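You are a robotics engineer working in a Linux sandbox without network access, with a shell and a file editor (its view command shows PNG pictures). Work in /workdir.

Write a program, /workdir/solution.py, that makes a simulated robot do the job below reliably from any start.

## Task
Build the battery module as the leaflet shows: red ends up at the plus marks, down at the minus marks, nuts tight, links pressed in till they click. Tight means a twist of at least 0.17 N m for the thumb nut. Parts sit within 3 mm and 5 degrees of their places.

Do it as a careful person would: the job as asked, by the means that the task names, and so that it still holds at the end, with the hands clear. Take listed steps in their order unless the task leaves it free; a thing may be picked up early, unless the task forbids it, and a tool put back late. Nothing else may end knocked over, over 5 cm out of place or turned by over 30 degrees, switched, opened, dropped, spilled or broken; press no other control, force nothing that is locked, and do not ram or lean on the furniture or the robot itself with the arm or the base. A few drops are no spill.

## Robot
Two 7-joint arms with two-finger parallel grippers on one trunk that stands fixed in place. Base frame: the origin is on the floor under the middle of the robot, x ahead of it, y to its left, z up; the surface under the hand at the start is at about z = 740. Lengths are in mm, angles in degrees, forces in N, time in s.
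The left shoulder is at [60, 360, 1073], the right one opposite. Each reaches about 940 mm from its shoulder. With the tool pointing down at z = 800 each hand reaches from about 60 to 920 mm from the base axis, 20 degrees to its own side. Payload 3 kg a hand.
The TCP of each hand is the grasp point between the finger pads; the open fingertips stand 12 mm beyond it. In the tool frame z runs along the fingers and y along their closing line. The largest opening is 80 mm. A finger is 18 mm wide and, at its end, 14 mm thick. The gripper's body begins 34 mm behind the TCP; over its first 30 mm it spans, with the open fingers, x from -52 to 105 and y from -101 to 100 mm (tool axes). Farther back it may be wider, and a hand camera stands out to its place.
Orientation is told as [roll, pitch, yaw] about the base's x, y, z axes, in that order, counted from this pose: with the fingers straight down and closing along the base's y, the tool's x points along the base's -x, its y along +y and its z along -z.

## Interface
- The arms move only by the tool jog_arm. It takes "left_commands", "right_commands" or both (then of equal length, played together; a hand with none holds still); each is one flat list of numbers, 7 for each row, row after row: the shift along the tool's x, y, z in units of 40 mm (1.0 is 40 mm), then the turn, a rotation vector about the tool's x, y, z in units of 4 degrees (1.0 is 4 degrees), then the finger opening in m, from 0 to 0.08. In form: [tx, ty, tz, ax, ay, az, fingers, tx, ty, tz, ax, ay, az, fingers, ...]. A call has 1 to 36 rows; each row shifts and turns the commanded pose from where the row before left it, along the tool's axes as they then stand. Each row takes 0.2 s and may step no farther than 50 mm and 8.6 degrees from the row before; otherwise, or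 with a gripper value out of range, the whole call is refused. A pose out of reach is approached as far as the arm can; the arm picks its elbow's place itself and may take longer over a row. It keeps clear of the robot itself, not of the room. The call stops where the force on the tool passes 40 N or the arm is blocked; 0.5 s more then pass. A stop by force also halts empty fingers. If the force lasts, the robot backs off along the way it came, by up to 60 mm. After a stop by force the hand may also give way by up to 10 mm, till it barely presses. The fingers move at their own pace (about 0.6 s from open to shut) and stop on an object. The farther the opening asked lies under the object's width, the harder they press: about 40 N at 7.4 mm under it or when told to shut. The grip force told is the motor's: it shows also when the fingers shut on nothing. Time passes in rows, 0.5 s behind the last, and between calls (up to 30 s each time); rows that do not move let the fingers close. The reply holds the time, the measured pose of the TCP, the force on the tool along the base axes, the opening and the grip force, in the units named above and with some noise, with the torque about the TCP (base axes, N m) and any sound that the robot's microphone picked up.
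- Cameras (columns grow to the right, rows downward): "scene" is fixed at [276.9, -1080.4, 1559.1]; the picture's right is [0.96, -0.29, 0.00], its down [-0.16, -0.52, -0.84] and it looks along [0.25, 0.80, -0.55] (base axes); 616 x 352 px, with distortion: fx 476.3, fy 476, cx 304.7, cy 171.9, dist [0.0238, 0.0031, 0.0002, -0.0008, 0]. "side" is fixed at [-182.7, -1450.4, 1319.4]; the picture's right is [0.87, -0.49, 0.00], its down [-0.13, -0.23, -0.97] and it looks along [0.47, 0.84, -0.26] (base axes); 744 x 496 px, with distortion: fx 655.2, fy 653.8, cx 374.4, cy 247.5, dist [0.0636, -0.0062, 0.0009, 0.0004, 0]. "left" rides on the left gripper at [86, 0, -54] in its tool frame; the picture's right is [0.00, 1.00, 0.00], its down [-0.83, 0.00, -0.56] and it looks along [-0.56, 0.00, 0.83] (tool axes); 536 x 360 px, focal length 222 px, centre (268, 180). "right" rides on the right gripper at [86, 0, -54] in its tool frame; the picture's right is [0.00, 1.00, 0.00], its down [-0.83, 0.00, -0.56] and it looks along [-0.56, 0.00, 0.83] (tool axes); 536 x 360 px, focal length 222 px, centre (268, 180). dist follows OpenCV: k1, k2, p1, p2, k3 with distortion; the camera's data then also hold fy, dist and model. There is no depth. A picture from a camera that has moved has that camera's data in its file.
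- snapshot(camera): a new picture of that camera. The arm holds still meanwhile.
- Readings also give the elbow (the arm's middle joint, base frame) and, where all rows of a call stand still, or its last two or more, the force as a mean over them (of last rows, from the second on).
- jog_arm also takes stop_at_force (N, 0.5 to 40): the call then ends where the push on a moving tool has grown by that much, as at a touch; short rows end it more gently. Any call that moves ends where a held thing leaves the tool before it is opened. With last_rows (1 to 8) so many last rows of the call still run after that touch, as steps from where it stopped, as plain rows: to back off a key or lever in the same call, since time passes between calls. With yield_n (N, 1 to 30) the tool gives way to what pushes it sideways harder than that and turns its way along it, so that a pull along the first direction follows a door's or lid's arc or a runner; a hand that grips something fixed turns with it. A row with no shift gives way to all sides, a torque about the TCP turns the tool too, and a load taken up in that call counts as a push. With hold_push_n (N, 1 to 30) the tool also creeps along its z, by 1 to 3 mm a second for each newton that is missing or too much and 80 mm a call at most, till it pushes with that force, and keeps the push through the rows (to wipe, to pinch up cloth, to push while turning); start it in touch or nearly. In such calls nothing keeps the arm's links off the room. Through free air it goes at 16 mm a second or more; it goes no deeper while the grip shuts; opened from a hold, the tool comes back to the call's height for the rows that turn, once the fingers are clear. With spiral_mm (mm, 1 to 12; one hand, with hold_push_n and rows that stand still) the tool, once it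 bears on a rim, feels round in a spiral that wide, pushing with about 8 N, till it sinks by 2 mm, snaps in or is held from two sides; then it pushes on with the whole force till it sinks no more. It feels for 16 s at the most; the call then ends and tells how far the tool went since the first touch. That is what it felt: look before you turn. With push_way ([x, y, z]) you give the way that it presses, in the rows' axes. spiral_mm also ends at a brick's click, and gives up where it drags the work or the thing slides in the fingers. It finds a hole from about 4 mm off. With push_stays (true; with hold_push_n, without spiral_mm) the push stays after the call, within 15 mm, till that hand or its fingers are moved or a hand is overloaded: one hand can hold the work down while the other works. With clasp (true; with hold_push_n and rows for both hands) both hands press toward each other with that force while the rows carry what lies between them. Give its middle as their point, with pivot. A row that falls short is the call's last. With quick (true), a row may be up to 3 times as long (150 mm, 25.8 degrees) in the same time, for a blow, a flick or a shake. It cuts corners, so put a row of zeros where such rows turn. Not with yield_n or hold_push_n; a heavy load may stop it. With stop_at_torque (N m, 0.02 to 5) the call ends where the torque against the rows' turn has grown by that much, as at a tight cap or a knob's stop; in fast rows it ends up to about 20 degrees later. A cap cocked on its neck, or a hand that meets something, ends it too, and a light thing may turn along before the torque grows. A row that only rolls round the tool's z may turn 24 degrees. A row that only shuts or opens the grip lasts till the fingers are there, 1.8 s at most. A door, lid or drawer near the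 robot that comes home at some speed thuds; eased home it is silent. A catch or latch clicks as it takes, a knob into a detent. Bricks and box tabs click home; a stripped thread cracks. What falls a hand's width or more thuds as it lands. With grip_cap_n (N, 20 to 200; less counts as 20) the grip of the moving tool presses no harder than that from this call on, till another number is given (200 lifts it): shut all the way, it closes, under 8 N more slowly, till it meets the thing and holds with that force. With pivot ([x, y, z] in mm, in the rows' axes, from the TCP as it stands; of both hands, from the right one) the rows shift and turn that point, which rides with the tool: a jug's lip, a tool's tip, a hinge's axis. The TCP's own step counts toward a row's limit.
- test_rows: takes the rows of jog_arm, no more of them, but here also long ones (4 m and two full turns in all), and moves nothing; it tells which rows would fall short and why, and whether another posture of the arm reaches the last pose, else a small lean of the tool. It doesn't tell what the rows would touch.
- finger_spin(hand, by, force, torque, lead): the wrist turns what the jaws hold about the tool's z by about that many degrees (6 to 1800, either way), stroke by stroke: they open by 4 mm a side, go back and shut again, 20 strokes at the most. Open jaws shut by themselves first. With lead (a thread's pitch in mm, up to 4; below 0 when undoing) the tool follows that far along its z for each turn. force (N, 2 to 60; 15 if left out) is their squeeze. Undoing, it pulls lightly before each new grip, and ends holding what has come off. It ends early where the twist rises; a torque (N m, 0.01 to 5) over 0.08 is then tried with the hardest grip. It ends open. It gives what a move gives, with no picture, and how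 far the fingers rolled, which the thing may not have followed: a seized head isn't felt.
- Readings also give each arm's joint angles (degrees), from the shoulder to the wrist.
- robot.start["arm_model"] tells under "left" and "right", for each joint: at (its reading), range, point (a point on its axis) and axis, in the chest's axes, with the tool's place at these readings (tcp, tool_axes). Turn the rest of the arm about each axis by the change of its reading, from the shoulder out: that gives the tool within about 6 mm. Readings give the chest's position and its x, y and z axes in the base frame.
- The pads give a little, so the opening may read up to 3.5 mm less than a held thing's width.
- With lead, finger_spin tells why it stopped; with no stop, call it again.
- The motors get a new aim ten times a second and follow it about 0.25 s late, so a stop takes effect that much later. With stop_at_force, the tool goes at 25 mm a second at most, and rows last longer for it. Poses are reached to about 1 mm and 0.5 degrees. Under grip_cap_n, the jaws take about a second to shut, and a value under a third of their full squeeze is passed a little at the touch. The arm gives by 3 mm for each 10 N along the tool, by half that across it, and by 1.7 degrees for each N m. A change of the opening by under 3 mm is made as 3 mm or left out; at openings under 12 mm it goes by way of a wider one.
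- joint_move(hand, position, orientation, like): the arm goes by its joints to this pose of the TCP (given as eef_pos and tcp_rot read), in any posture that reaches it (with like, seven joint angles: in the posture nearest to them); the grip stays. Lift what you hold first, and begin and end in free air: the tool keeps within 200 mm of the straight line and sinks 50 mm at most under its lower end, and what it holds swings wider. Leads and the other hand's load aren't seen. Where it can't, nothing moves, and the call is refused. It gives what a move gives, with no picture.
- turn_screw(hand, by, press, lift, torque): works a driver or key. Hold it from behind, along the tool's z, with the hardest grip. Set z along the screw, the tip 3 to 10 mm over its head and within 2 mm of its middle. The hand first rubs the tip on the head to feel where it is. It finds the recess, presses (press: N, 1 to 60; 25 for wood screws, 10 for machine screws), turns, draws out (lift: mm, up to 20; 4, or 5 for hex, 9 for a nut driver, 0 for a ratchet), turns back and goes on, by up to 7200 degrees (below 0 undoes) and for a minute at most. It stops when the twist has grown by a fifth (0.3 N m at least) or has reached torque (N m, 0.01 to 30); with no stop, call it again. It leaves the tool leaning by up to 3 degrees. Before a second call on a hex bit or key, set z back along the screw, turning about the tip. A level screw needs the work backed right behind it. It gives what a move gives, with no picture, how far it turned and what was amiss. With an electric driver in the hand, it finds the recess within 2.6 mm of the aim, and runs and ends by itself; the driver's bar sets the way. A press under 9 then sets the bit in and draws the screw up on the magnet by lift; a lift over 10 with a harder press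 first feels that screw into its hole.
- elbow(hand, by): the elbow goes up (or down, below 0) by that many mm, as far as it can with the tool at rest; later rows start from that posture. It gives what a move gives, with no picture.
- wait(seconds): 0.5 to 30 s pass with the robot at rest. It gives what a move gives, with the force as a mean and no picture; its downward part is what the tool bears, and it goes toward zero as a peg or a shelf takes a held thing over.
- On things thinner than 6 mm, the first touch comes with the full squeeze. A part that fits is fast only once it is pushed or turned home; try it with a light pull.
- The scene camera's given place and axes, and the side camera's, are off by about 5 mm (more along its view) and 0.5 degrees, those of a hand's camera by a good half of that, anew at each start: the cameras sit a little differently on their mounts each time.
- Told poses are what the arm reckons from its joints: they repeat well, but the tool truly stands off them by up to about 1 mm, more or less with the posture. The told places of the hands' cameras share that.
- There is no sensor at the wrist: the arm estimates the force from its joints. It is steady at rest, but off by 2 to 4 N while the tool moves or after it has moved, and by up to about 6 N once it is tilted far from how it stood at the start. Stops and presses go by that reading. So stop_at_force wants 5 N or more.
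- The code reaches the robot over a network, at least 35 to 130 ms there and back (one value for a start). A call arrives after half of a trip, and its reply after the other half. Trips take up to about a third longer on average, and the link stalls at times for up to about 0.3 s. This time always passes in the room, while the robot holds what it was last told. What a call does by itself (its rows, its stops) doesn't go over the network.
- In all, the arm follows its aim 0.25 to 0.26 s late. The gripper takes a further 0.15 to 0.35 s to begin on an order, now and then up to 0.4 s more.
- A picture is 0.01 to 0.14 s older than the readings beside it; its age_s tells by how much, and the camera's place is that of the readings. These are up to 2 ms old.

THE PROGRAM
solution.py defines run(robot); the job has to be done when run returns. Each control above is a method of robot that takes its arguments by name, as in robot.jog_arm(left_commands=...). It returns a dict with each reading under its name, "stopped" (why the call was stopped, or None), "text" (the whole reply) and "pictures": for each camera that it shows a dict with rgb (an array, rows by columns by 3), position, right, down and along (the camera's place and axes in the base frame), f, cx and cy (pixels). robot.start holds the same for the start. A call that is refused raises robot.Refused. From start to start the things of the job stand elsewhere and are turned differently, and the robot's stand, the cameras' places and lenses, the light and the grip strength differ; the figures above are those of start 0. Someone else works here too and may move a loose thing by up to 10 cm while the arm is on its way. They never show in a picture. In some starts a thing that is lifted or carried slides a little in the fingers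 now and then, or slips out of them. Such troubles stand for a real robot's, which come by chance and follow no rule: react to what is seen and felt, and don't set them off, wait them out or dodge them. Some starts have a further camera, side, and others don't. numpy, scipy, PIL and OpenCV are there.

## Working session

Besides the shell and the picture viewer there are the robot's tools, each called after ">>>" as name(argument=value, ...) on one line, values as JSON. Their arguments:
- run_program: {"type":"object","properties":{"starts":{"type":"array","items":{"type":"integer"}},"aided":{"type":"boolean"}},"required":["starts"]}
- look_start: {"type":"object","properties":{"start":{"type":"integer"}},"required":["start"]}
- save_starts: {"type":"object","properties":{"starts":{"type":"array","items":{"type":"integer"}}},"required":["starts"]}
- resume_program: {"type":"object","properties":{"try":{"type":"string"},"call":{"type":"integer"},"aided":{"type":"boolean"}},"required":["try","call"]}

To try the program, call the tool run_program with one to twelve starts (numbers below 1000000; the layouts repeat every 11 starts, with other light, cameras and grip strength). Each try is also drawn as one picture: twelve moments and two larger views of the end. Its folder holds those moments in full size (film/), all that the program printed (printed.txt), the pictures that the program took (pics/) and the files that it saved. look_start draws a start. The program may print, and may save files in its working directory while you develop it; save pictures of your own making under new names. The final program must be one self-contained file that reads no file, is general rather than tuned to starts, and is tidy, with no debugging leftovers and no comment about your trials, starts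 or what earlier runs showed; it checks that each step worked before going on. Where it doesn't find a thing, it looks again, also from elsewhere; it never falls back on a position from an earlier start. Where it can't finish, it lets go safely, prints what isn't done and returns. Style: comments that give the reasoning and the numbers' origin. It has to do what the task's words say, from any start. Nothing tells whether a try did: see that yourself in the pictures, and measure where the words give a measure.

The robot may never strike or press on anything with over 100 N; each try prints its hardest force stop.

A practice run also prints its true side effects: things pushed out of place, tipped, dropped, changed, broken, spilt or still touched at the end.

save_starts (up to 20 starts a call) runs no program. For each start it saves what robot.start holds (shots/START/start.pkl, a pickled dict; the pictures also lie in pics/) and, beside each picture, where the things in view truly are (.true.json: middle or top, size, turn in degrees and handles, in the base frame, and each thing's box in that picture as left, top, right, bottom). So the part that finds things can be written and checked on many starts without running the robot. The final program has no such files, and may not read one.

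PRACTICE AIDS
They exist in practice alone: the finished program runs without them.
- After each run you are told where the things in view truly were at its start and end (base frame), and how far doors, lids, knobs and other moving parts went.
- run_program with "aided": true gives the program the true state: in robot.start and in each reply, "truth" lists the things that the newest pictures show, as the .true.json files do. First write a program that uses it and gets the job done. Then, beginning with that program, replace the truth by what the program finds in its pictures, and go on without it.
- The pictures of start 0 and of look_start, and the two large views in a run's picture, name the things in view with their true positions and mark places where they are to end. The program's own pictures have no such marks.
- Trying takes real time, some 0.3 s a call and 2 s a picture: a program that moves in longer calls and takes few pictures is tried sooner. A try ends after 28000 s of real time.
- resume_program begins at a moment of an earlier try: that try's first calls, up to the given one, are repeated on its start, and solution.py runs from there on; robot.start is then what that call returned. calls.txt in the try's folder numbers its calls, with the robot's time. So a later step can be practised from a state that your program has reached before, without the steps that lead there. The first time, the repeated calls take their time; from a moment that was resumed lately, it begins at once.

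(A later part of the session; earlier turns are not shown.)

```bash
cd /workdir && cat src/c_vision.py
```

```text
# ---------------------------------------------------------------- pictures

# A hand camera in the tool frame, as told: its columns are right, down and along.
CAMERA = pose([86, 0, -53.5], np.transpose([[0, 1, 0], [-0.8266, 0, -0.5628], [-0.5628, 0, 0.8266]]))
# For each colour class, the mix of red, green and blue (the table being 1, 1, 1) that is
# higher on it than round it. Mixes that sum to zero do not see shadows on the table.
EDGE_MIX = {"teal": (-1, 1, 0), "red": (1, -1, 0), "warm": (0.5, 0, -0.5), "pale": (1, 0, -1),
            "white": (0, 1, 0), "mark": (1, 0, 0), "dark": (0, -1, 0), "hole": (0, -1, 0)}
# For each colour class that is searched for, the prisms that may look like it.
LOOKS = {"teal": ["teal"], "red": ["red", "warm"], "orange": ["warm"], "warm": ["red", "warm"],
         "pale": ["pale", "white"], "white": ["pale", "white"], "dark": ["dark", "hole", None]}


def grown(mask, pixels):
    return cv2.dilate(mask.astype(np.uint8), np.ones((2 * pixels + 1,) * 2, np.uint8)) > 0


def ramp(value, zero, one):
    return np.clip((value - zero) / (one - zero), 0, 1)


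class View:
    """One picture of a hand camera, with colours taken relative to the table's."""

    def __init__(self, picture, arm):
        self.arm, self.opening = arm, arm.width
        self.rgb = picture["rgb"].astype(np.float32)
        self.focal, self.centre = picture["f"], np.array([picture["cx"], picture["cy"]]) - 0.5
        axes = Rotation.from_matrix(np.transpose([picture[k] for k in ("right", "down", "along")]))
        self.told = pose(picture["position"], axes.as_matrix()) @ np.linalg.inv(pose(
            CAMERA[:3, 3], Rotation.from_matrix(CAMERA[:3, :3]).as_matrix()))
        self.lead = self.told[:3, 3] - arm.told[:3, 3]
        self.size = np.array(self.rgb.shape[1::-1])
        pixels = np.dstack(np.meshgrid(*map(np.arange, self.size)))
        self.rays = np.dstack([(pixels - self.centre) / self.focal, np.ones(pixels.shape[:2])]).astype(np.float32)
        self.classify()
        self.cover([])

    @property
    def tool(self):
        return pose(self.told[:3, 3] + self.arm.bias, self.told[:3, :3])

    @property
    def camera(self):
        return self.tool @ nudged(CAMERA, self.arm.mount)

    def classify(self):
        smooth = cv2.GaussianBlur(self.rgb, (0, 0), 0.6) + 6  # the 6 calms the grain of dark pixels
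        if self.arm.table_colour is None:
            spots = pose([[x, y, TABLE] for x in range(350, 900, 10) for y in range(-450, 450, 10)])
            u, v, _, seen = self.pixels(spots[:, :3, 3])
            self.arm.table_colour = np.median(smooth[v[seen], u[seen]], 0)
        logs = np.log(smooth / self.arm.table_colour)
        like = (np.ptp(logs, axis=2) < 0.12) & (abs(logs[..., 1]) < 0.7)
        self.table = np.median(smooth[like], 0) if like.sum() > 2000 else self.arm.table_colour
        red, light, blue = np.moveaxis(np.log(smooth / self.table), 2, 0)
        red, blue = red - light, blue - light
        teal, warm = ramp(red, -0.25, -0.6), ramp(red, 0.45, 0.75)
        grey = ramp(red - blue, 0.1, 0.22) * (1 - warm)
        # A nut's top is a dark grey; its sides mirror the table, but far darker than a shadow.
        dark = np.maximum(ramp(light, -1.1, -1.6), grey * ramp(light, -0.5, -0.8))
        self.classes = {
            "teal": teal, "red": warm * ramp(blue, -0.6, -0.35), "orange": warm * ramp(blue, -0.35, -0.6),
            "warm": ramp(red - blue, 0.5, 0.9), "pale": grey * ramp(light, -0.9, -0.6),
            "white": grey * ramp(light, -0.15, 0.1), "dark": dark * (1 - teal) * (1 - warm),
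            "hole": ramp(light, 0.1, -0.3), "table": ramp(np.hypot(red, blue), 0.16, 0.08) * ramp(light, -1.2, -0.9)}
        self.classes["mark"] = np.maximum(self.classes["red"], grey * ramp(light, 0.1, 0.3))

    def edge_image(self, colour):
        return self.rgb @ (np.array(EDGE_MIX[colour]) / self.table).astype(np.float32)

    def project(self, points, camera=None):
        """Column, row and depth of points in the base frame."""
        camera = self.camera if camera is None else camera
        local = (points - camera[:3, 3]) @ camera[:3, :3]
        depth = local[..., 2:]
        return np.concatenate([self.centre + self.focal * local[..., :2] / np.maximum(depth, 1), depth], -1)

    def pixels(self, points):
        spots = self.project(points)
        inside = np.all((spots[..., :2] > 0) & (spots[..., :2] < self.size - 1), -1) & (spots[..., 2] > 10)
        u, v = np.moveaxis(np.clip(spots[..., :2] + 0.5, 0, self.size - 1).astype(int), -1, 0)
        return u, v, spots[..., 2], inside

    def render(self, prisms, frame):
        """For each pixel, the depth at which its ray meets the prisms (else infinite), and
        the number of the prism that it meets."""
        depth = np.full(self.rays.shape[:2], np.inf, np.float32)
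        number = np.full(depth.shape, -1, np.int8)
        eye = np.linalg.inv(frame) @ self.camera
        for k, prism in enumerate(prisms):
            spots = self.project(prism.corners, eye)
            low, high = np.zeros(2, int), self.size
            if spots[:, 2].min() > 1:
                low = np.clip(spots[:, :2].min(0), 0, self.size).astype(int)
                high = np.clip(spots[:, :2].max(0) + 2, 0, self.size).astype(int)
            if spots[:, 2].max() < 1 or (high <= low).any():
                continue
            window = np.s_[low[1]:high[1], low[0]:high[0]]
            slope = np.tensordot((prism.normals @ eye[:3, :3]).astype(np.float32), self.rays[window], (1, 2))
            reach = (prism.levels - prism.normals @ eye[:3, 3]).astype(np.float32)[:, None, None] / (slope + 1e-9)
            enter, leave = np.where(slope < 0, reach, 0).max(0), np.where(slope < 0, np.inf, reach).min(0)
            front = (enter < leave) & (enter < depth[window])
            depth[window][front], number[window][front] = enter[front], k
        return depth, number

    def cover(self, things):
        """Start afresh from what is known to stand in the picture: the hand and these things."""
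        hand = self.render([block(*box) for box in hand_boxes(self.opening)[:8]], self.tool)[0]
        self.depth = cv2.erode(hand, np.ones((5, 5), np.uint8))
        self.clutter = np.isfinite(self.depth)  # where any colour may show: the hand, the leaflet
        self.claimed = dict.fromkeys(self.classes, self.clutter)
        for thing in things:
            self.add(thing)

    def add(self, thing):
        depth, number = self.render(thing.shape.prisms, thing.pose)
        front = depth < self.depth
        self.depth = np.minimum(self.depth, depth)
        for colour, looks in LOOKS.items() if front.any() else ():
            mask = np.array([prism.colour in looks for prism in thing.shape.prisms] + [False])[number]
            self.claimed[colour] = (self.claimed[colour] & grown(~front, 2)) | grown(mask & front, 2)
        if thing.shape is LEAFLET:
            self.clutter = self.clutter | grown(number == 0, 2)

    def strange(self, colour):
        """Pixels of a colour that no known thing accounts for."""
        return (self.classes[colour] > 0.5) & ~self.claimed[colour] & ~self.clutter


# ---------------------------------------------------------------- fitting outlines

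def outline_samples(spots, merge):
    """Points 2 px apart on the outlines of convex point sets, as (set, corner, next corner,
    share of the way, normal). With merge, points that another set covers are left out."""
    hulls = [cv2.convexHull(s[:, :2].astype(np.float32), returnPoints=False).ravel() for s in spots]
    edges = []
    for points, hull in zip(spots, hulls):
        start, side = points[hull, :2], points[np.roll(hull, -1), :2] - points[hull, :2]
        length = np.maximum(np.linalg.norm(side, axis=1), 1e-6)
        edges.append((start, side, length, np.c_[side[:, 1], -side[:, 0]] / length[:, None]))
    for k, (hull, (start, side, length, normal)) in enumerate(zip(hulls, edges)):
        ends = np.cumsum(length)
        way = np.arange(1, ends[-1], max(2, ends[-1] / 400))
        i = np.searchsorted(ends, way)
        left = ends[i] - way
        keep = (length[i] < 6) | (np.minimum(left, length[i] - left) > 1.5)  # blur rounds the corners
        share = 1 - left / length[i]
        beyond = start[i] + share[:, None] * side[i] + normal[i]
        for j, (other, _, _, outward) in enumerate(edges):
            if merge and j != k:
                keep &= (beyond @ outward.T - np.sum(other * outward, 1)).max(1) > 1
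        yield hull[i][keep], np.roll(hull, -1)[i][keep], share[keep, None], normal[i][keep]


def nearest_edge(image, points, normals, reach):
    """How far along each normal the image falls most steeply, and by how much per pixel."""
    steps = np.arange(-reach - 1, reach + 1.01, 0.25)
    line = (points[:, None] + steps[:, None] * normals[:, None]).astype(np.float32)
    values = map_coordinates(image, [line[..., 1], line[..., 0]], order=3, cval=np.nan, prefilter=False)
    fall, steps = values[:, :-4] - values[:, 4:], steps[2:-2]
    peak = (fall[:, 1:-1] >= fall[:, :-2]) & (fall[:, 1:-1] >= fall[:, 2:])
    worth = np.where(peak, fall[:, 1:-1], 0) * np.exp(-0.5 * (steps[1:-1] / reach) ** 2)
    best, each = worth.argmax(1) + 1, np.arange(len(points))
    a, b, c = (np.nan_to_num(fall[each, best + k]) for k in (-1, 0, 1))
    shift = steps[best] + 0.25 * np.clip((a - c) / np.minimum(2 * (a - 2 * b + c), -1e-9), -1, 1)
    return shift, np.where(worth.max(1) > 0, b, 0)


class Outline:
    """Prisms whose joint outline is to match the edges in a view. `where` gives, for the
    unknowns, the camera's pose in the prisms' frame. `sides` may pick samples by their normal."""

    def __init__(self, view, prisms, where, merge=True, sides=None):
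        self.view, self.prisms, self.where, self.merge, self.sides = view, prisms, where, merge, sides
        self.images = {colour: view.edge_image(colour) for colour in EDGE_MIX.keys() & {p.colour for p in prisms}}

    def equations(self, unknowns, reach):
        view = self.view
        cameras = [self.where(unknowns + nudge) for nudge in 0.01 * np.eye(len(unknowns) + 1)[:, 1:]]
        prisms = [p for p in self.prisms if view.project(p.corners, cameras[0])[:, 2].min() > 10
                  and p.facing * (cameras[0][2, 3] - p.z[0]) >= 0]
        spots = [np.array([view.project(p.corners, camera) for camera in cameras]) for p in prisms]
        for prism, corners, (a, b, share, normals) in zip(
                prisms, spots, outline_samples([s[0] for s in spots], self.merge)):
            if prism.colour not in self.images:
                continue
            points = corners[:, a] * (1 - share) + corners[:, b] * share
            good = np.all((points[0, :, :2] > 2) & (points[0, :, :2] < view.size - 3), 1)
            if self.sides:
                good &= self.sides(normals)
            else:
                for offset in both(2):
                    u, v = np.clip(points[0, :, :2] + offset * normals + 0.5, 0, view.size - 1).astype(int).T
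                    good &= view.depth[v, u] > points[0, :, 2] - 3
            if good.any():
                points, normals = points[:, good, :2], normals[good]
                shift, fall = nearest_edge(self.images[prism.colour], points[0], normals, reach)
                slope = np.sum((points[1:] - points[0]) * normals, 2).T / 0.01
                yield np.c_[slope, np.ones(len(shift)), np.where(fall > 0.035, shift, np.nan)]  # weaker: grain


def fit(outlines, doubt, reaches=(5, 3, 2, 2)):
    """Unknowns (expected at 0, within `doubt`) that lay the outlines on the edges, by robust
    least squares, looking `reaches` px for an edge. Also gives the share that lies on one.
    Light and blur move all edges in or out by some 0.4 px; that is one more unknown."""
    unknowns, stiffness = np.zeros(len(doubt)), np.r_[doubt, 0.4] ** -2.0
    for reach in reaches:
        rows = np.vstack([np.zeros((0, len(doubt) + 2))]
                         + [row for outline in outlines for row in outline.equations(unknowns, reach)])
        found = rows[np.isfinite(rows[:, -1])]
        if len(found) < 10:
            return unknowns, 0.0
        slope, shift, step = found[:, :-1], found[:, -1], 0 * stiffness
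        for _ in range(8):
            rest = shift - slope @ step
            # Neighbouring samples err alike, so each counts as good to 1 px only.
            weighted = slope.T / (1 + (rest / max(0.3, 1.5 * np.median(abs(rest)))) ** 2)
            step = np.linalg.solve(weighted @ slope + np.diag(stiffness),
                                   weighted @ shift - stiffness * np.r_[unknowns, 0])
        unknowns = unknowns + step[:-1]
    return unknowns, np.sum(1 / (1 + (rest / 0.8) ** 4)) / len(rows)


def outlines_of(shape, view, where):
    prints = [prism for prism in shape.prisms if prism.facing]
    return [Outline(view, shape.solids, where), Outline(view, prints, where, merge=False)]


def refine(shape, views, frame, doubt, reaches=(5, 3, 2, 2), about=None):
    """The pose near `frame` that fits the views best, after the share of its outline that
    lies on edges. The doubt is in shifts and turns along the axes of the pose `about`."""
    about = pose(frame[:3, 3]) if about is None else about
    local = np.linalg.inv(about) @ frame

    def moved(x):
        return about @ pose(x[:3], turn(x[3:])) @ local

    outlines = []
    for view in views:
        if view.pixels(carry(frame, shape.probes[:, :3]))[3].any():
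            outlines += outlines_of(shape, view, lambda x, eye=view.camera: np.linalg.inv(moved(x)) @ eye)
    change, share = fit(outlines, doubt, reaches)
    return share, moved(change)


# ---------------------------------------------------------------- finding things

RANDOM = np.random.default_rng(0)
SLIDING = np.array([1, 1, 0.02, 0.02, 0.02, 1])  # how a thing that rests on the table can move
ANYHOW = np.ones(6)
SEATED = np.array([0.2, 0.2, 0.6, 0.3, 0.3, 0.2])  # a pocket, stud or hole leaves it little but its height


def agreement(shape, views, frames):
    """For each pose, the share of its surface in view that shows the shape's colours.
    What is hidden, or has that colour for a known reason, counts neither way."""
    hit, seen = np.zeros(len(frames)), np.zeros(len(frames))
    points = carry(frames, shape.probes[:, :3]).astype(np.float32)
    normals = (shape.probes[:, 3:] @ frames[:, :3, :3].transpose(0, 2, 1)).astype(np.float32)
    for view in views:
        u, v, depth, inside = view.pixels(points)
        sight = view.camera[:3, 3].astype(np.float32) - points
        facing = np.sum(sight * normals, 2) / np.linalg.norm(sight, axis=2)
        weight = np.clip(2 * facing, 0, 1) * (inside & (depth < view.depth[v, u] - 3))
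        for colour in sorted(set(shape.colours)):
            these = shape.colours == colour
            spots = v[:, these], u[:, these]
            counts = weight[:, these] * ~view.claimed[colour][spots]
            hit += np.sum(counts * view.classes[colour][spots], 1)
            seen += counts.sum(1)
    return hit / (seen + 0.06 * len(shape.probes) * np.sqrt(len(views)))  # the unseen earns nothing


def overlap(shape, views, frame):
    """How well the silhouette matches: the share of it that has the shape's colours, less the
    share of a 4 mm margin that has them too. Up to 1; near 0 where little of it is in view."""
    good, area = 0.0, 0.15
    for view in views:
        depth, number = view.render(shape.prisms, frame)
        whole, shown = number >= 0, depth < view.depth - 3
        if not shown.any():
            continue
        matches = [view.classes[prism.colour][shown & (number == k) & ~view.claimed[prism.colour]]
                   for k, prism in enumerate(shape.prisms) if prism.colour]
        matches = np.concatenate(matches)
        if len(matches):
            scale = view.focal / np.median(depth[whole])  # px per mm
            margin = grown(shown, int(np.ceil(4 * scale))) & ~whole
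            spill = (margin & view.strange(shape.seed)).sum() / max(margin.sum(), 1)
            weight = scale * len(matches) / max(whole.sum(), shape.area * scale ** 2 / 3)
            good, area = good + weight * (matches.mean() - spill), area + weight
    return good / area


def blobs(shape, view):
    """The rays through each unexplained patch of the shape's colour that suits its size."""
    count, labels, stats, middles = cv2.connectedComponentsWithStats(view.strange(shape.seed).astype(np.uint8))
    camera = view.camera
    for k in np.flatnonzero(stats[1:, cv2.CC_STAT_AREA] > 12) + 1:
        ray = camera[:3, :3] @ view.rays[int(middles[k, 1]), int(middles[k, 0])]
        depth = (TABLE + 15 - camera[2, 3]) / min(ray[2], -0.01)
        area = stats[k, cv2.CC_STAT_AREA] * (depth / view.focal) ** 2
        if shape is LEAFLET:
            fits = stats[k, cv2.CC_STAT_AREA] > 3000
        else:
            fits = 100 < area < 5 * shape.area and on_table(camera[:3, 3] + depth * ray, -120)
        if fits:
            yield camera[:3, 3], view.rays[labels == k] @ camera[:3, :3].T


def guesses(shape, views, count, resting):
    """Poses that put a point of the shape's surface on an unexplained pixel of its colour."""
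    patches = [patch for view in views for patch in blobs(shape, view)]
    if not patches:
        return np.zeros((0, 4, 4))
    each = count // len(patches) + 1
    count = each * len(patches)
    origins = np.repeat([origin for origin, _ in patches], each, 0)
    rays = np.vstack([RANDOM.choice(rays, each) for _, rays in patches])
    if resting:
        rests = RANDOM.integers(len(shape.rests), size=count)
        yaws = RANDOM.uniform(*both(40 if shape is LEAFLET else 180), (count, 1))  # it faces the robot
        axes = turn(yaws * EZ) @ np.array([rest[0] for rest in shape.rests])[rests]
        height = TABLE + np.array([rest[1] for rest in shape.rests])[rests]
    else:
        axes = Rotation.from_quat(RANDOM.normal(size=(count, 4))).as_matrix()
        height = TABLE - (shape.corners @ axes[:, 2].T).min(0) + 100 * RANDOM.random(count) ** 3
    anchors = np.einsum("nij,nj->ni", axes, RANDOM.choice(shape.anchors, count))
    reach = (height + anchors[:, 2] - origins[:, 2]) / np.minimum(rays[:, 2], -0.01)
    frames = pose(origins + rays * reach[:, None] - anchors, axes)
    return frames[on_table(frames[:, :3, 3]) & (reach > 0)]


def on_table(points, margin=0):
    """The table between its front edge and its sides, up to 10 cm beyond the hands' reach.
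    What stands farther back is the workshop's stock."""
    x, y = points[..., 0], points[..., 1]
    return (x > 260 + margin) & (abs(y) < 610 - margin) & (np.hypot(x, y) < 1020 - margin)


def climb(shape, views, frames, freedom):
    """Improve each pose by ever smaller random steps."""
    scores = agreement(shape, views, frames)
    for stride in np.geomspace(max(5, shape.lever / 8), 1, 5 + int(shape.lever / 60)):
        steps = RANDOM.normal(size=(len(frames), 24, 6)) * freedom * np.repeat([stride, 80 * stride / shape.lever], 3)
        trials = nudged(np.repeat(frames, 24, 0), steps.reshape(-1, 6))
        results = agreement(shape, views, trials).reshape(-1, 24)
        better = results.max(1) > scores
        frames[better] = trials.reshape(-1, 24, 4, 4)[np.arange(len(frames)), results.argmax(1)][better]
        scores = np.maximum(scores, results.max(1))
    order = np.argsort(-scores)
    return frames[order], scores[order]


def peaks(shape, views, frames, freedom, count):
    """Of many rough poses, up to `count` that differ and match well, the best first."""
    def neighbours(frame, others):  # one patch must not crowd out all the others
        return np.sum(size(np.reshape(others, (-1, 4, 4))[:, :3, 3] - frame[:3, 3]) < max(30, shape.lever / 4))

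    if not len(frames):
        return []
    chosen, distinct = [], []
    for frame in frames[np.argsort(-agreement(shape, views, frames))]:
        if len(chosen) < 4 * count and neighbours(frame, chosen) < max(4, 32 / count):
            chosen.append(frame)
    for frame, score in zip(*climb(shape, views, np.array(chosen), freedom)):
        if score > 0.2 and len(distinct) < count and neighbours(frame, distinct) < 3:
            distinct += [frame] * all(apart(shape, frame, other) > 9 for other in distinct)
    return sorted(((overlap(shape, views, frame), frame) for frame in distinct), key=first, reverse=True)


def judge(shape, views, frame, freedom):
    """The refined pose, after its quality: the mean of how its area and its edges match,
    less a malus for reaching into the table."""
    reaches = (20, 12, 6, 3, 2) if shape is LEAFLET else (6, 4, 2, 2)
    share, frame = refine(shape, views, frame, max(5, shape.lever / 10) * freedom, reaches)
    area, sunk = overlap(shape, views, frame), TABLE - carry(frame, shape.corners)[:, 2].min()
    return min((area + share) / 2, 1.5 * area) - 0.04 * max(sunk - 1.5, 0), frame


def best_pose(shape, views, rough, spread=3):
    """The pose of a part near a rough one, after its quality. The ways of resting differ
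    little in outline, so each gets a search of its own, and the rarer ones must match better.
    A poor match means that the part leans on something or stands on it."""
    best = (0.0, rough)
    for axes, height, rarity in shape.rests:
        places = np.c_[rough[:2, 3] + spread * RANDOM.normal(size=(300, 2)), np.full(300, TABLE + height)]
        frames = pose(places, turn(RANDOM.uniform(0, 360, (300, 1)) * EZ) @ axes)
        for area, frame in peaks(shape, views, frames, SLIDING, 3)[:2]:
            if area > best[0] - 0.25:
                quality, frame = judge(shape, views, frame, SLIDING)
                best = max(best, (quality - rarity, frame), key=first)
    if best[0] < 0.7:
        frames = nudged(rough, RANDOM.normal(size=(500, 6)) * RANDOM.random((500, 1)) * np.repeat([6, 30], 3))
        for _, frame in peaks(shape, views, frames, ANYHOW, 3):
            quality, frame = judge(shape, views, frame, ANYHOW)
            best = max(best, (quality - 0.08, frame), key=first)
    if shape is FRAME:  # its row of holes also fits one pitch off
        for frame in best[1] @ pose([[26, 0, 0], [-26, 0, 0]]):
            best = max(best, judge(shape, views, frame, SLIDING), key=first)
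    return best


def renewed(shape, view, frame):
    """A part's pose from one close picture, after its quality. One picture tells height
    poorly, so what was known of the way it rests holds unless it matches clearly worse."""
    freedom = ANYHOW / 2
    for axes, height, _ in shape.rests:
        up = frame[2, :3]  # in the part's axes
        level = axes[2] if abs(axes[2, 2]) > 0.9 else np.r_[up[:2] / max(np.hypot(*up[:2]), 0.01), axes[2, 2]]
        if abs(frame[2, 3] - TABLE - height) < 2.5 and angle(up, level) < 6:
            frame = pose([*frame[:2, 3], TABLE + height], frame[:3, :3] @ turn(swing(level, up)))
            freedom = SLIDING
    kept = judge(shape, [view], frame, freedom)
    other = best_pose(shape, [view], frame)
    alike = apart(shape, kept[1], other[1]) < 10
    return kept if kept[0] > other[0] - (0.12 if alike else 0.05) else other


def first(pair):
    return pair[0]


def apart(shape, a, b):
    """How far two poses differ, in mm, but for the shape's symmetry."""
    tilt = angle(a[:3, 2], b[:3, 2])
    spin = 0 if shape in (CELL, NUT) else 90 - abs(90 - angle(a[:3, 0], b[:3, 0]))
    return np.linalg.norm(a[:3, 3] - b[:3, 3]) + shape.lever * np.radians(max(tilt, spin))


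def find(shape, views, count=1, seats=()):
    """Up to `count` things of a shape. Those in the seats or at rest on the table are looked for
    first, and a middling match is taken only when two searches have shown no better one."""
    found, matches = [], [judge(shape, views, seat, SEATED) for seat in seats]
    DBG(shape.name, 'seats', [round(q, 2) for q, _ in matches]) if matches else 0  #DEV

    def accept(least):
        for quality, frame in sorted(matches, key=first, reverse=True):
            if quality > least and len(found) < count and overlap(shape, views, frame) > 0.25:
                found.append(Thing(shape, frame))
                for view in views:
                    view.add(found[-1])

    accept(0.68)
    for resting, least in (True, 0.68), (True, 0.56), (False, 0.56), (True, 0.5), (False, 0.5):
        if len(found) < count and (resting or shape in PARTS):
            frames = guesses(shape, views, 3000, resting)
            for _, frame in peaks(shape, views, frames, SLIDING if resting else ANYHOW, 6 + 2 * count):
                known = any(apart(shape, frame, other) < 9 for _, other in matches)
                if len(found) < count and not known and overlap(shape, views, frame) > 0.25:
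                    matches.append(best_pose(shape, views, frame) if shape in PARTS
                                   else judge(shape, views, frame, SLIDING))
                    DBG(shape.name,round(matches[-1][0],2),(matches[-1][1][:3,3].round(1),round(angle(matches[-1][1][:3,2],EZ))),resting)  #DEV
                    accept(0.68)
            accept(least)
    return found


def pad_outlines(view, mount):
    """The outer edges of the black finger pads: the one thing in view that rides with the tool."""
    def where(x):
        return nudged(CAMERA, mount(x))

    outlines = []
    for way in both(1):
        gap = view.opening / 2
        front = block(at(PAD[0]), sorted(way * np.array([gap + 1, gap + PAD[1]])), (-4, PAD[2]), "dark")
        top = block((PAD[3], 8), sorted(way * np.array([gap + 1, gap + PAD[4]])), at(PAD[5]), "dark")
        for face, end in ((front, -1), (top, 1)):
            outlines.append(Outline(view, [face], where,
                                    sides=lambda n, way=way, end=end: (way * n[:, 0] > 0.3) | (end * n[:, 1] > 0.95)))
    return outlines


def mount_from_pads(views):
    """A first value for how the camera sits off its told place, which may be 8 mm."""
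    best = (0, np.zeros(6))
    for start in itertools.product((0, -5, 5), (0, -5, 5), (0,), (0,), (0,), (0,)):
        outlines = [outline for view in views for outline in pad_outlines(view, lambda x: start + x)]
        change, support = fit(outlines, [4, 4, 4, 0.1, 0.1, 0.1], (9, 6, 4, 2))
        best = max(best, (support, start + change), key=first)
    return best[1]


def calibrate(arm, views, holder):
    """Fit the camera's mount to the finger pads and to the holder's marks, seen from several
    sides. Returns where the holder then stands for this arm."""
    marks, start = [prism for prism in holder.shape.prisms if prism.facing], arm.mount

    def holder_at(x):
        return nudged(holder.pose, [*x[6:9], 0, 0, x[9]])

    outlines = pad_outlines(views[-1], lambda x: start + x[:6]) + pad_outlines(views[-2], lambda x: start + x[:6])
    for view in views:
        outlines.append(Outline(view, marks, lambda x, tool=view.tool: np.linalg.inv(holder_at(x)) @ tool
                                @ nudged(CAMERA, start + x[:6]), merge=False))
    change, support = fit(outlines, [2, 2, 2, 0.5, 0.5, 0.5, 5, 5, 2, 2], (6, 4, 3, 2, 2))
    if support < 0.4:
        raise Trouble("the holder's marks are not seen clearly")
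    arm.mount = start + change[:6]
    return holder_at(change)


def plus_marks(views, holder):
    """For each pocket, whether its mark is a red plus (else it is a white minus)."""
    votes = np.zeros(6)
    spots = np.array([[[x + dx, 31 + dy, 8.3] for dx in both(6) for dy in both(5)] for x in SLOTS])
    for view in views:
        u, v, depth, inside = view.pixels(carry(holder.pose, spots))
        clear = inside & (depth < view.depth[v, u] + 5)
        votes += np.sum(clear * (view.classes["red"][v, u] - view.classes["white"][v, u]), 1)
    return votes > 0
```

```bash
cd /workdir && cat src/d_arm.py src/e_plan.py
```

```text
# ---------------------------------------------------------------- the arms

class Arm:
    """One arm, driven by absolute poses. The rows of jog_arm are relative to the
    commanded pose, which the robot does not tell, so it is tracked here as `aim`."""

    def __init__(self, robot, side):
        self.robot, self.side = robot, side
        self.sign = 1 if side == "left" else -1
        self.shoulder = np.array([60.0, 360.0 * self.sign, 1073.0])
        self.mount = np.zeros(6)  # how the camera sits off its told place
        self.bias = np.zeros(3)  # from the tool's place as a picture tells it to its true place
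        self.lead = np.zeros(3)  # from the tool's reading to its place as a picture tells it
        self.table_colour = None
        self.part, self.grasp = None, None  # what it holds, and the tool's pose in that thing's frame
        self.clicked = False
        self.mishaps = []  # tool poses at which the present step has gone wrong
        self.read(robot.start)
        self.first_posture = list(self.joints)
        self.aim, self.opening = self.tool, 80.0
        self.home = pose([400, 430 * self.sign, 1050], DOWN)  # clear of the work and of the other arm

    def read(self, reply):
        self.reply = reply
        axes = Rotation.from_euler("xyz", reply[self.side + "_tcp_rot"], degrees=True).as_matrix()
        self.told = pose(reply[self.side + "_eef_pos"], axes @ DOWN)
        self.width, self.joints = reply[self.side + "_gripper_width"], reply[self.side + "_joint angles"]
        self.clicked |= bool(re.search("heard:.*(snap|click)", reply["text"]))

    def call(self, control, **arguments):
        try:
            self.read(getattr(self.robot, control)(**arguments))
        except self.robot.Refused as refusal:
            raise Trouble(f"{control} is refused: {refusal}")
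        return self.reply["stopped"]

    def miss(self, target):
        return offset(self.tool, target)

    @property
    def tool(self):
        return pose(self.told[:3, 3] + self.lead + self.bias, self.told[:3, :3])

    @property
    def load(self):
        """The pose of what it holds."""
        return self.tool @ np.linalg.inv(self.grasp)

    def correct(self, bias, views):
        """Take over the calibration: the views are of the arm at rest."""
        before = self.tool
        self.bias, self.lead = bias, np.median([view.lead for view in views], 0)
        self.aim = self.tool @ np.linalg.inv(before) @ self.aim

    def look(self, things=()):
        view = View(self.robot.snapshot(camera=self.side)["pictures"][self.side], self)
        view.cover(things)
        return view

    def wrist(self, tools):
        """The middle of the wrist. By the arm's model it lies 207 mm behind the TCP and 88 mm
        off the tool's axis, toward the shoulder."""
        axis = tools[..., :3, 2]
        behind = tools[..., :3, 3] - 207 * axis
        return behind + 88 * unit(np.cross(axis, np.cross(self.shoulder - behind, axis)))

    def bend(self, tools):
        """By how much the tool stands steeper than the forearm, in the arm's upright plane. By the
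        model the upper arm is 327 mm long, the forearm 393, and its axis is 12 degrees off its line."""
        inward = self.shoulder - self.wrist(tools)
        far, back = size(inward), -tools[..., :3, 2]
        forearm = np.arcsin(inward[..., 2] / far) + np.arccos(np.minimum((far ** 2 + 393 ** 2 - 327 ** 2) / (786 * far), 1))
        return np.degrees(np.arctan2(back[..., 2], np.sum(back * unit(inward * [1, 1, 0]), -1)) - forearm) - 12

    def last_joint(self, tools):
        """The last joint's angle from the middle of its range, which is 166 degrees each way."""
        local = np.einsum("...i,...ij->...j", self.wrist(tools) - tools[..., :3, 3], tools[..., :3, :3])
        return (np.degrees(np.arctan2(local[..., 1], local[..., 0])) + 45 * self.sign + 180) % 360 - 180

    def middle_yaw(self, tools):
        """The yaw of an upright tool with the last joint at the middle of its range."""
        out = tools[..., :3, 3] - 207 * tools[..., :3, 2] - self.shoulder
        return np.degrees(np.arctan2(out[..., 1], out[..., 0])) - 45 * self.sign

    def wrist_angles(self, tools):
        """The tool's lean (a rotation vector) and its yaw. The yaw is counted like the last
        joint's angle, so a plain blend of two never crosses that joint's stop."""
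        lean = swing(-EZ, tools[..., :3, 2])
        across = np.einsum("...ij,...j->...i", turn(-lean), tools[..., :3, 1])
        yaw = np.degrees(np.arctan2(-across[..., 0], across[..., 1]))
        near = self.middle_yaw(tools) + self.last_joint(tools)
        return lean, near + (yaw - near + 180) % 360 - 180

    def strain(self, tools):
        """How awkward each tool pose is. It is infinite out of reach, which ends where the wrist
        is 719 mm from the shoulder, and where a leaning tool would bend the wrist backward,
        for the wrist then hangs below the hand and can touch the table."""
        stretch, twist = size(self.wrist(tools) - self.shoulder), abs(self.last_joint(tools))
        lean, bend = angle(tools[..., :3, 2], -EZ), self.bend(tools)
        crossing = -self.sign * (tools[..., 1, 3] - 207 * tools[..., 1, 2])  # into the other arm's half
        excesses = [(0.1, lean), (0.1, 25 - bend), (0.15, stretch - 660), (1, stretch - 705), (0.15, twist - 110),
                    (0.03, crossing)]
        for mishap in self.mishaps:  # the next try is to differ by some 60 mm or 45 degrees
            unlike = size(tools[..., :2, 3] - mishap[:2, 3]) / 60 + size(size(tools[..., :3, :3] - mishap[:3, :3]))
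            excesses.append((12, 1.2 - unlike))
        cost = sum(weight * np.maximum(excess, 0) for weight, excess in excesses)
        possible = (stretch < 714) & (stretch > 280) & (twist < 158) & (crossing < 200) & (bend > np.minimum(lean - 25, 10))
        return np.where(possible, cost, np.inf)

    def between(self, start, end, step, twist):
        """Poses from start (left out) to end, at most step mm and twist degrees apart."""
        (lean0, yaw0), (lean1, yaw1) = self.wrist_angles(start), self.wrist_angles(end)
        sweep = np.hypot(yaw1 - yaw0, np.linalg.norm(lean1 - lean0))
        shift = end[:3, 3] - start[:3, 3]
        count = int(max(1, np.ceil(np.linalg.norm(shift) / step), np.ceil(sweep / twist)))
        while True:
            part = np.linspace(0, 1, count + 1)[:, None]
            axes = turn(lean0 + part * (lean1 - lean0)) @ turn((yaw0 + part * (yaw1 - yaw0)) * EZ) @ DOWN
            if np.linalg.norm(rotvec(axes[1:] @ axes[:-1].transpose(0, 2, 1)), axis=1).max() <= twist:
                return list(pose(start[:3, 3] + part * shift, axes)[1:])
            count += 1

    def rows(self, poses):
        out = []
        for before, after in zip([self.aim] + poses, poses):
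            change = np.linalg.inv(before) @ after
            out += [*change[:3, 3] / 40, *rotvec(change[:3, :3]) / 4, self.opening / 1000]
        return {self.side + "_commands": [float(value) for value in out]}

    def go(self, *way, opening=None, step=45, twist=8, rest=0, **options):
        """Move through the poses; returns why the robot stopped, or None."""
        if opening is not None:
            self.opening = float(np.clip(opening, 0, 80))
        poses = []
        for start, end in zip((self.aim,) + way, way):
            # The arm trails its aim by a row, so a still row keeps it from cutting a corner.
            poses += [start] * bool(poses) + self.between(start, end, step, twist)
        poses += (poses[-1:] or [self.aim]) * rest
        for done in range(0, len(poses), 36):
            batch = poses[done:done + 36]
            stopped = self.call("jog_arm", **self.rows(batch), **options)
            self.aim = batch[-1]
            if way and not (stopped or options) and size(self.miss(self.aim)) > 2.5:  # stretched far, it is slow
                LOGGO(self, self.miss(self.aim), {})  #DEV
                stopped = self.call("jog_arm", **self.rows([self.aim] * 5))
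            if stopped or size(self.miss(self.aim)) > 15:
                break
        miss = self.miss(self.aim)
        LOGGO(self, miss, options)  #DEV
        if stopped or "hold_push_n" in options:
            self.aim = self.tool
        elif way and self.reply[self.side + "_ft_force"][2] < 4.5:  # pressing, it keeps its aim
            # Half of a small miss is taken as an error of the tracked aim, half as joint friction.
            self.aim = nudged(self.aim, miss / 2) if size(miss) < 2.5 else self.tool
        if self.part and self.width < 5:
            name, self.part = self.part.shape.name, None
            raise Trouble(f"the {name} slipped out of the fingers")
        return stopped

    def reach(self, *way, **options):
        """Move through free air, and make sure of having arrived."""
        stopped = self.go(*way, **options)
        if not stopped and 4 < size(self.miss(way[-1])) < 20:
            stopped = self.go(way[-1], **options)
        if stopped or size(self.miss(way[-1])) > 4:
            raise Trouble(f"the {self.side} arm did not get through: {stopped or 'it fell short'}")

    @property
    def contorted(self):
        """Whether the wrist is bent backward (joint 6) or rolled over (joint 5)."""
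        return self.joints[5] < 0 or abs(self.joints[4]) > 115

    def push(self, force, *way, **options):
        """Press straight down with a force, at rest or along a way."""
        down = [float(value) for value in -self.tool[2, :3]]
        self.go(*way, rest=4, hold_push_n=force, push_way=down, **options)

    def unwind(self):
        """Long work leaves the joints near their stops; take up the posture of the start again."""
        self.call("joint_move", hand=self.side, position=self.home[:3, 3].tolist(), orientation=[0, 0, 0],
                  like=self.first_posture)
        self.aim = self.tool

    def reaches(self, way):
        poses = []
        for start, end in zip([self.aim] + way, way):
            poses += self.between(start, end, 1000, 45)
        try:
            text = self.robot.test_rows(**self.rows(poses))["text"]
        except self.robot.Refused:
            return False
        log('   test_rows', text[:300]) if "every row is in reach" not in text else 0  #DEV
        return "every row is in reach" in text

# ---------------------------------------------------------------- planning

def face(across, along, spacing):
    """Points on a face that the pads press on."""
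    return np.array([[x, 0, z] for x in np.arange(-across, across + 0.1, spacing) for z in np.arange(*along, spacing)])


# The ways to take each part: a pose in the part whose y is the closing line, the width,
# and, in that pose, the best places of the TCP (x, z) and the face that is pressed.
# A link is taken by its handle's sides, by its ends or, lying, between handle and peg.
GRIPS = {
    CELL: [(pose(axes=turn(90 * EZ)), 21, [(0, z) for z in (-29, -10, 10, 29)], face(0, (-35, 35), 1))],
    NUT: [(pose(axes=turn(90 * EZ)), 24.3, [(0, 8)], face(0, (-2.5, 8.3), 0.8))],
    FRAME: [(pose(), 36, [(x, 0) for x in (0, -30, 30, -60, 60)], face(80, (-6, 7), 3))],
    LINK: [(pose(), 13.2, [(0, 4)], face(18, (-2, 10), 3)),
           (pose(axes=turn(90 * EZ)), 39.4, [(0, 4)], face(6, (-2, 10.5), 2.4)),
           *((pose([x, 0, -0.5], turn(way * EX)), 22, [(0, 0)], face(3, (-3, 4), 2))
             for x in both(13) for way in both(90))],
}
# The least room that each of hand_boxes needs; the wrist's shape is known only roughly.
MARGINS = np.array([1.5] * 6 + [3] * 5 + [5] * 2)
RELEASE = 9  # the fingers open by this much to let go
FINGERTIPS = np.array([[x, 0, 12] for x in both(9)])
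SIDE_VIEW = np.array([[x, 0, z] for xs, _, zs in hand_boxes(0) for x in xs for z in zs])


def squared(axes):
    """The axes without a tilt of up to 5 degrees: the pads square a part as they shut."""
    up = axes[2]
    return axes @ turn(swing(up.round(), up)) if abs(up).max() > 0.996 else axes


def twins(shape, frame):
    """The poses in which a part looks the same; a round one gets its x level first."""
    axes = frame[:3, :3]
    if shape in (CELL, NUT):
        level = unit(np.cross(EZ if abs(axes[2, 2]) < 0.99 else EY, axes[:, 2]))
        axes = np.transpose([level, np.cross(axes[:, 2], level), axes[:, 2]])
    spins = np.arange(0, 360, 15 if shape in (CELL, NUT) else 180)
    return pose(frame[:3, 3], squared(axes) @ turn(spins[:, None] * EZ))


def room(arm, tool, opening, cloud, load=None):
    """How far the hand, with the corners of its load, stays clear of the points and the table,
    beyond its margins. More than 30 mm is not told apart."""
    boxes, margins = hand_boxes(opening), MARGINS
    if load is not None:
        boxes, margins = np.r_[boxes, [np.c_[load.min(0), load.max(0)]]], np.r_[margins, 1.5]
    lowest = tool[2, 3] + (boxes * tool[2, :3, None]).min(2).sum(1)
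    cloud, wrist = cloud[cloud[:, 2] > lowest.min() - 30], arm.wrist(tool)
    round_wrist = size(cloud - wrist).min(initial=wrist[2] - TABLE - 15) - 70  # a ball of about 65 mm radius
    local = (cloud - tool[:3, 3]) @ tool[:3, :3]
    local = local[np.all(abs(local[:, :2]) < 140, 1), None]
    gaps = np.linalg.norm(np.maximum(np.maximum(boxes[..., 0] - local, local - boxes[..., 1]), 0), axis=2)
    return min((gaps - margins).min(initial=30), round_wrist, 6 * (lowest.min() - TABLE - 1))


def shaft_room(arm, tool, opening, cloud):
    """The room on the way straight down to a tool pose."""
    least = np.inf
    for height in (0, 12, 30, 60, 100):
        least = min(least, room(arm, raised(tool, height), opening, cloud))
        if least < 0:
            break
    return least


def grasps(shape, start, end, lean):
    """The grasps (tool poses in the part's frame) that keep the hand 2 mm off the table at
    both poses of the part, each with its width and cost. The TCP backs away from its best
    place as far as that needs, while enough of the face stays between the pads."""
    for grip, width, places, points in GRIPS[shape]:
        closing = grip[:3, 1]
        if abs(start[2, :3] @ closing) > 0.45 or abs(end[2, :3] @ closing) > 0.07:
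            continue
        floors = [(frame[2, :3], frame[2, 3] - TABLE - 2, SIDE_VIEW) for frame in (start, end)]
        if shape is LINK and abs(closing[2]) < 0.5:  # the fingertips stay on the handle, above the wider plate
            floors.insert(0, (EZ, 2.2, FINGERTIPS))
        for offset, z in places:
            tools = grip @ pose([offset, 0, z], tool_axes(0, np.arange(-180, 180, 3.0)))
            for up, height, corners in floors:
                lack = np.maximum(-height - (carry(tools, corners) @ up).min(1), 0)
                tools[:, :3, 3] += lack[:, None] * (up - (up @ closing) * closing)
            local = carry(np.linalg.inv(tools) @ grip, points)
            bite = np.sum((abs(local[..., 0]) < 8) & (abs(local[..., 2] - 3) < 7.5), 1)
            heights = tools[:, :3, 3] @ (start[2, :3] + end[2, :3])
            costs = 0.8 * np.maximum(12 - bite, 0) + 0.1 * abs(offset) - 0.1 * heights * (shape is CELL)
            leans = [angle(tools[:, :3, 2], -frame[2, :3]) for frame in (start, end)]
            for k in np.flatnonzero((bite >= 4) & (leans[0] < 76) & (leans[1] < lean)):
                yield tools[k], width, costs[k]


def crowding(space):
    return 1.5 * max(6 - space, 0) if space > 0 else np.inf


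class Targets:
    """Poses for a part that differ in place and yaw only, each with a cost.
    There the tool may lean by `lean` at most."""

    def __init__(self, poses, costs, lean=76):
        self.poses, self.costs, self.lean = poses, costs, lean

    def rough_costs(self, arm, grasp):
        return self.costs + arm.strain(self.poses @ grasp)

    def best(self, arm, grasp, width, cloud):
        """The cheapest pose at which this grasp has room to open, after its cost."""
        costs, best = self.rough_costs(arm, grasp), (np.inf, None)
        for k in np.argsort(costs):
            if costs[k] < best[0]:
                space = shaft_room(arm, self.poses[k] @ grasp, width + RELEASE, cloud)
                best = min(best, (costs[k] + crowding(space), self.poses[k]), key=first)
        return best


class Move:
    """One arm takes a part with the tool at `pick` and brings it to the pose `target`.
    With a width of 0 the part is not taken, but dragged."""

    def __init__(self, arm, pick, grasp, width, target=None):
        self.arm, self.pick, self.grasp, self.width, self.target = arm, pick, grasp, width, target
        self.opening, self.seats = 80, False

    def way(self):
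        place = self.target @ self.grasp
        lifted = [raised(self.pick, 90), raised(place, 50)] if self.width else []
        return [raised(self.pick, 60), self.pick, *lifted, place]

    def follow(self, part, cloud):
        """Shift the pick along with the part's renewed pose. Returns whether that was
        a small change which leaves the hand its room."""
        change, self.pick = min(((size(offset(tool, self.pick)), tool)
                                 for tool in twins(part.shape, part.pose) @ self.grasp), key=first)
        around = np.vstack([cloud, part.cloud()]) if self.width else cloud
        return change < 12 and shaft_room(self.arm, self.pick, self.opening, around) > 0


def rough_moves(arms, part, targets):
    """All moves within the arms' reach, each after the least that it can cost."""
    kinds = {}
    for start in twins(part.shape, part.pose):
        kind = tuple(start[2, :3].round(1) + 0.0)  # twins with the same side up share their grasps
        if kind not in kinds:
            kinds[kind] = [(grasp, width, cost, [targets.rough_costs(arm, grasp).min() for arm in arms])
                           for grasp, width, cost in grasps(part.shape, start, targets.poses[0], targets.lean)]
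        for k, arm in enumerate(arms) if kinds[kind] else ():
            picks = start @ np.array([grasp for grasp, *_ in kinds[kind]])
            turning = np.linalg.norm(rotvec(picks[:, :3, :3] @ arm.aim[:3, :3].T), axis=1)
            idle = np.linalg.norm(arm.aim[:3, 3] - arm.home[:3, 3]) < 20
            for pick, strain, (grasp, width, cost, ends) in zip(picks, arm.strain(picks) + 0.015 * turning, kinds[kind]):
                if np.isfinite(strain + ends[k]):
                    yield cost + strain + 2 * idle + ends[k], Move(arm, pick, grasp, width)


def best_move(arms, part, targets, cloud, possible):
    """The cheapest move that has room at both ends and passes the test `possible`.
    Room is costly to work out, so that is done only while a move may yet be the best."""
    queue, ready, ends = sorted(rough_moves(arms, part, targets), key=first, reverse=True), [], {}
    around = np.vstack([cloud, part.cloud()])
    while queue or ready:
        if ready and (not queue or ready[-1][0] <= queue[-1][0]):
            move = ready.pop()[1]
            if possible(move):
                return move
            for others in (queue, ready):  # its near neighbours would fail alike
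                others[:] = [pair for pair in others if pair[1].arm is not move.arm
                             or np.linalg.norm(rotvec(pair[1].pick[:3, :3] @ move.pick[:3, :3].T)) > 16]
            continue
        cost, move = queue.pop()
        space, move.opening = max((shaft_room(move.arm, move.pick, move.width + gap, around), move.width + gap) for gap in (16, 10))
        if space > 0:
            key = move.arm, move.grasp.tobytes()
            if key not in ends:
                ends[key] = targets.best(move.arm, move.grasp, move.width, cloud)
            end_cost, move.target = ends[key]
            if move.target is not None:
                cost += crowding(space) + end_cost - targets.rough_costs(move.arm, move.grasp).min()
                ready = sorted(ready + [(cost, move)], key=first, reverse=True)
    return None


def drags(arms, part, cloud):
    """Moves that slide a flat part over the table under one fingertip of the open hand, the
    shortest first. The part runs straight when it is pressed at its middle or its leading end."""
    points, length = part.cloud(), np.cross(EZ, np.cross(part.pose[:3, 0], EZ))
    top = points[:, 2].max()
    low = cKDTree(cloud[(cloud[:, 2] > TABLE + 1) & (cloud[:, 2] < top + 5), :2])
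    clear = min(6, low.query(points[:, :2])[0].min() - 1)
    yaws, pitches, fingers = np.reshape(np.meshgrid(range(0, 360, 15), range(-30, 46, 6), both(46)), (3, -1))
    axes = tool_axes(yaws, pitches)
    tips = np.einsum("nij,jn->ni", axes, [-9 * np.sign(pitches), fingers, np.full(len(axes), 12)])  # the lowest edge
    presses = []
    for arm, end in itertools.product(arms, (0, -1, 1)):
        tools = pose([*(part.place + 0.55 * end * part.shape.lever * length)[:2], top] - tips, axes)
        presses += [(strain + crowding(room(arm, tool, 80, cloud)), arm, end, tool)
                    for strain, tool in zip(arm.strain(tools), tools) if strain < np.inf]
    presses = sorted((press for press in presses if press[0] < np.inf), key=first)[:100]
    for far, way in itertools.product((50, 80, 120, 180), range(0, 360, 30)):
        shift = far * turn(way * EZ) @ length
        steps = np.linspace(0, 1, far // 10 + 1)[:, None] * shift
        if on_table(part.place + shift, 100) and low.query((points + steps[:, None])[..., :2])[0].min() > clear:
            for _, arm, end, tool in presses:
                if (not end or end * length @ shift > 0.8 * far) and arm.strain(pose(shift) @ tool) < np.inf and all(
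                        shaft_room(arm, pose(step) @ tool, 80, cloud) > 0 for step in [*steps[::-2], steps[0]]):
                    start = twins(part.shape, part.pose)[0]
                    yield Move(arm, tool, np.linalg.inv(start) @ tool, 0, pose(shift) @ start)
                    break


def route(arm, end, opening, cloud):
    """The lowest free way to a tool pose: straight up, across, straight down. Where the
    leaflet is in the way of that, the hand draws back toward the robot to turn."""
    load = carry(np.linalg.inv(arm.grasp), arm.part.shape.corners) if arm.part else None
    for limit in (np.inf, 620, 500):
        for height in np.arange(TABLE + 60, 1060, 20):
            way = list(raised(np.array([arm.aim, end]), np.maximum(height - np.r_[arm.aim[2, 3], end[2, 3]], 0)))
            way[1:1] = [nudged(p, [min(limit - p[0, 3], 0), 0, 0, 0, 0, 0]) for p in way if limit < np.inf]
            poses = [p for a, b in zip(way, way[1:]) for p in arm.between(a, b, 20, 10)]
            if all(room(arm, p, opening, cloud, load) > 14 for p in way[:1] + poses[::-1]):
                way = [arm.aim] + way + [end]
                return [b for a, b in zip(way, way[1:]) if not np.allclose(a, b)] or [end]
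    raise Trouble("no free way for the hand")
```

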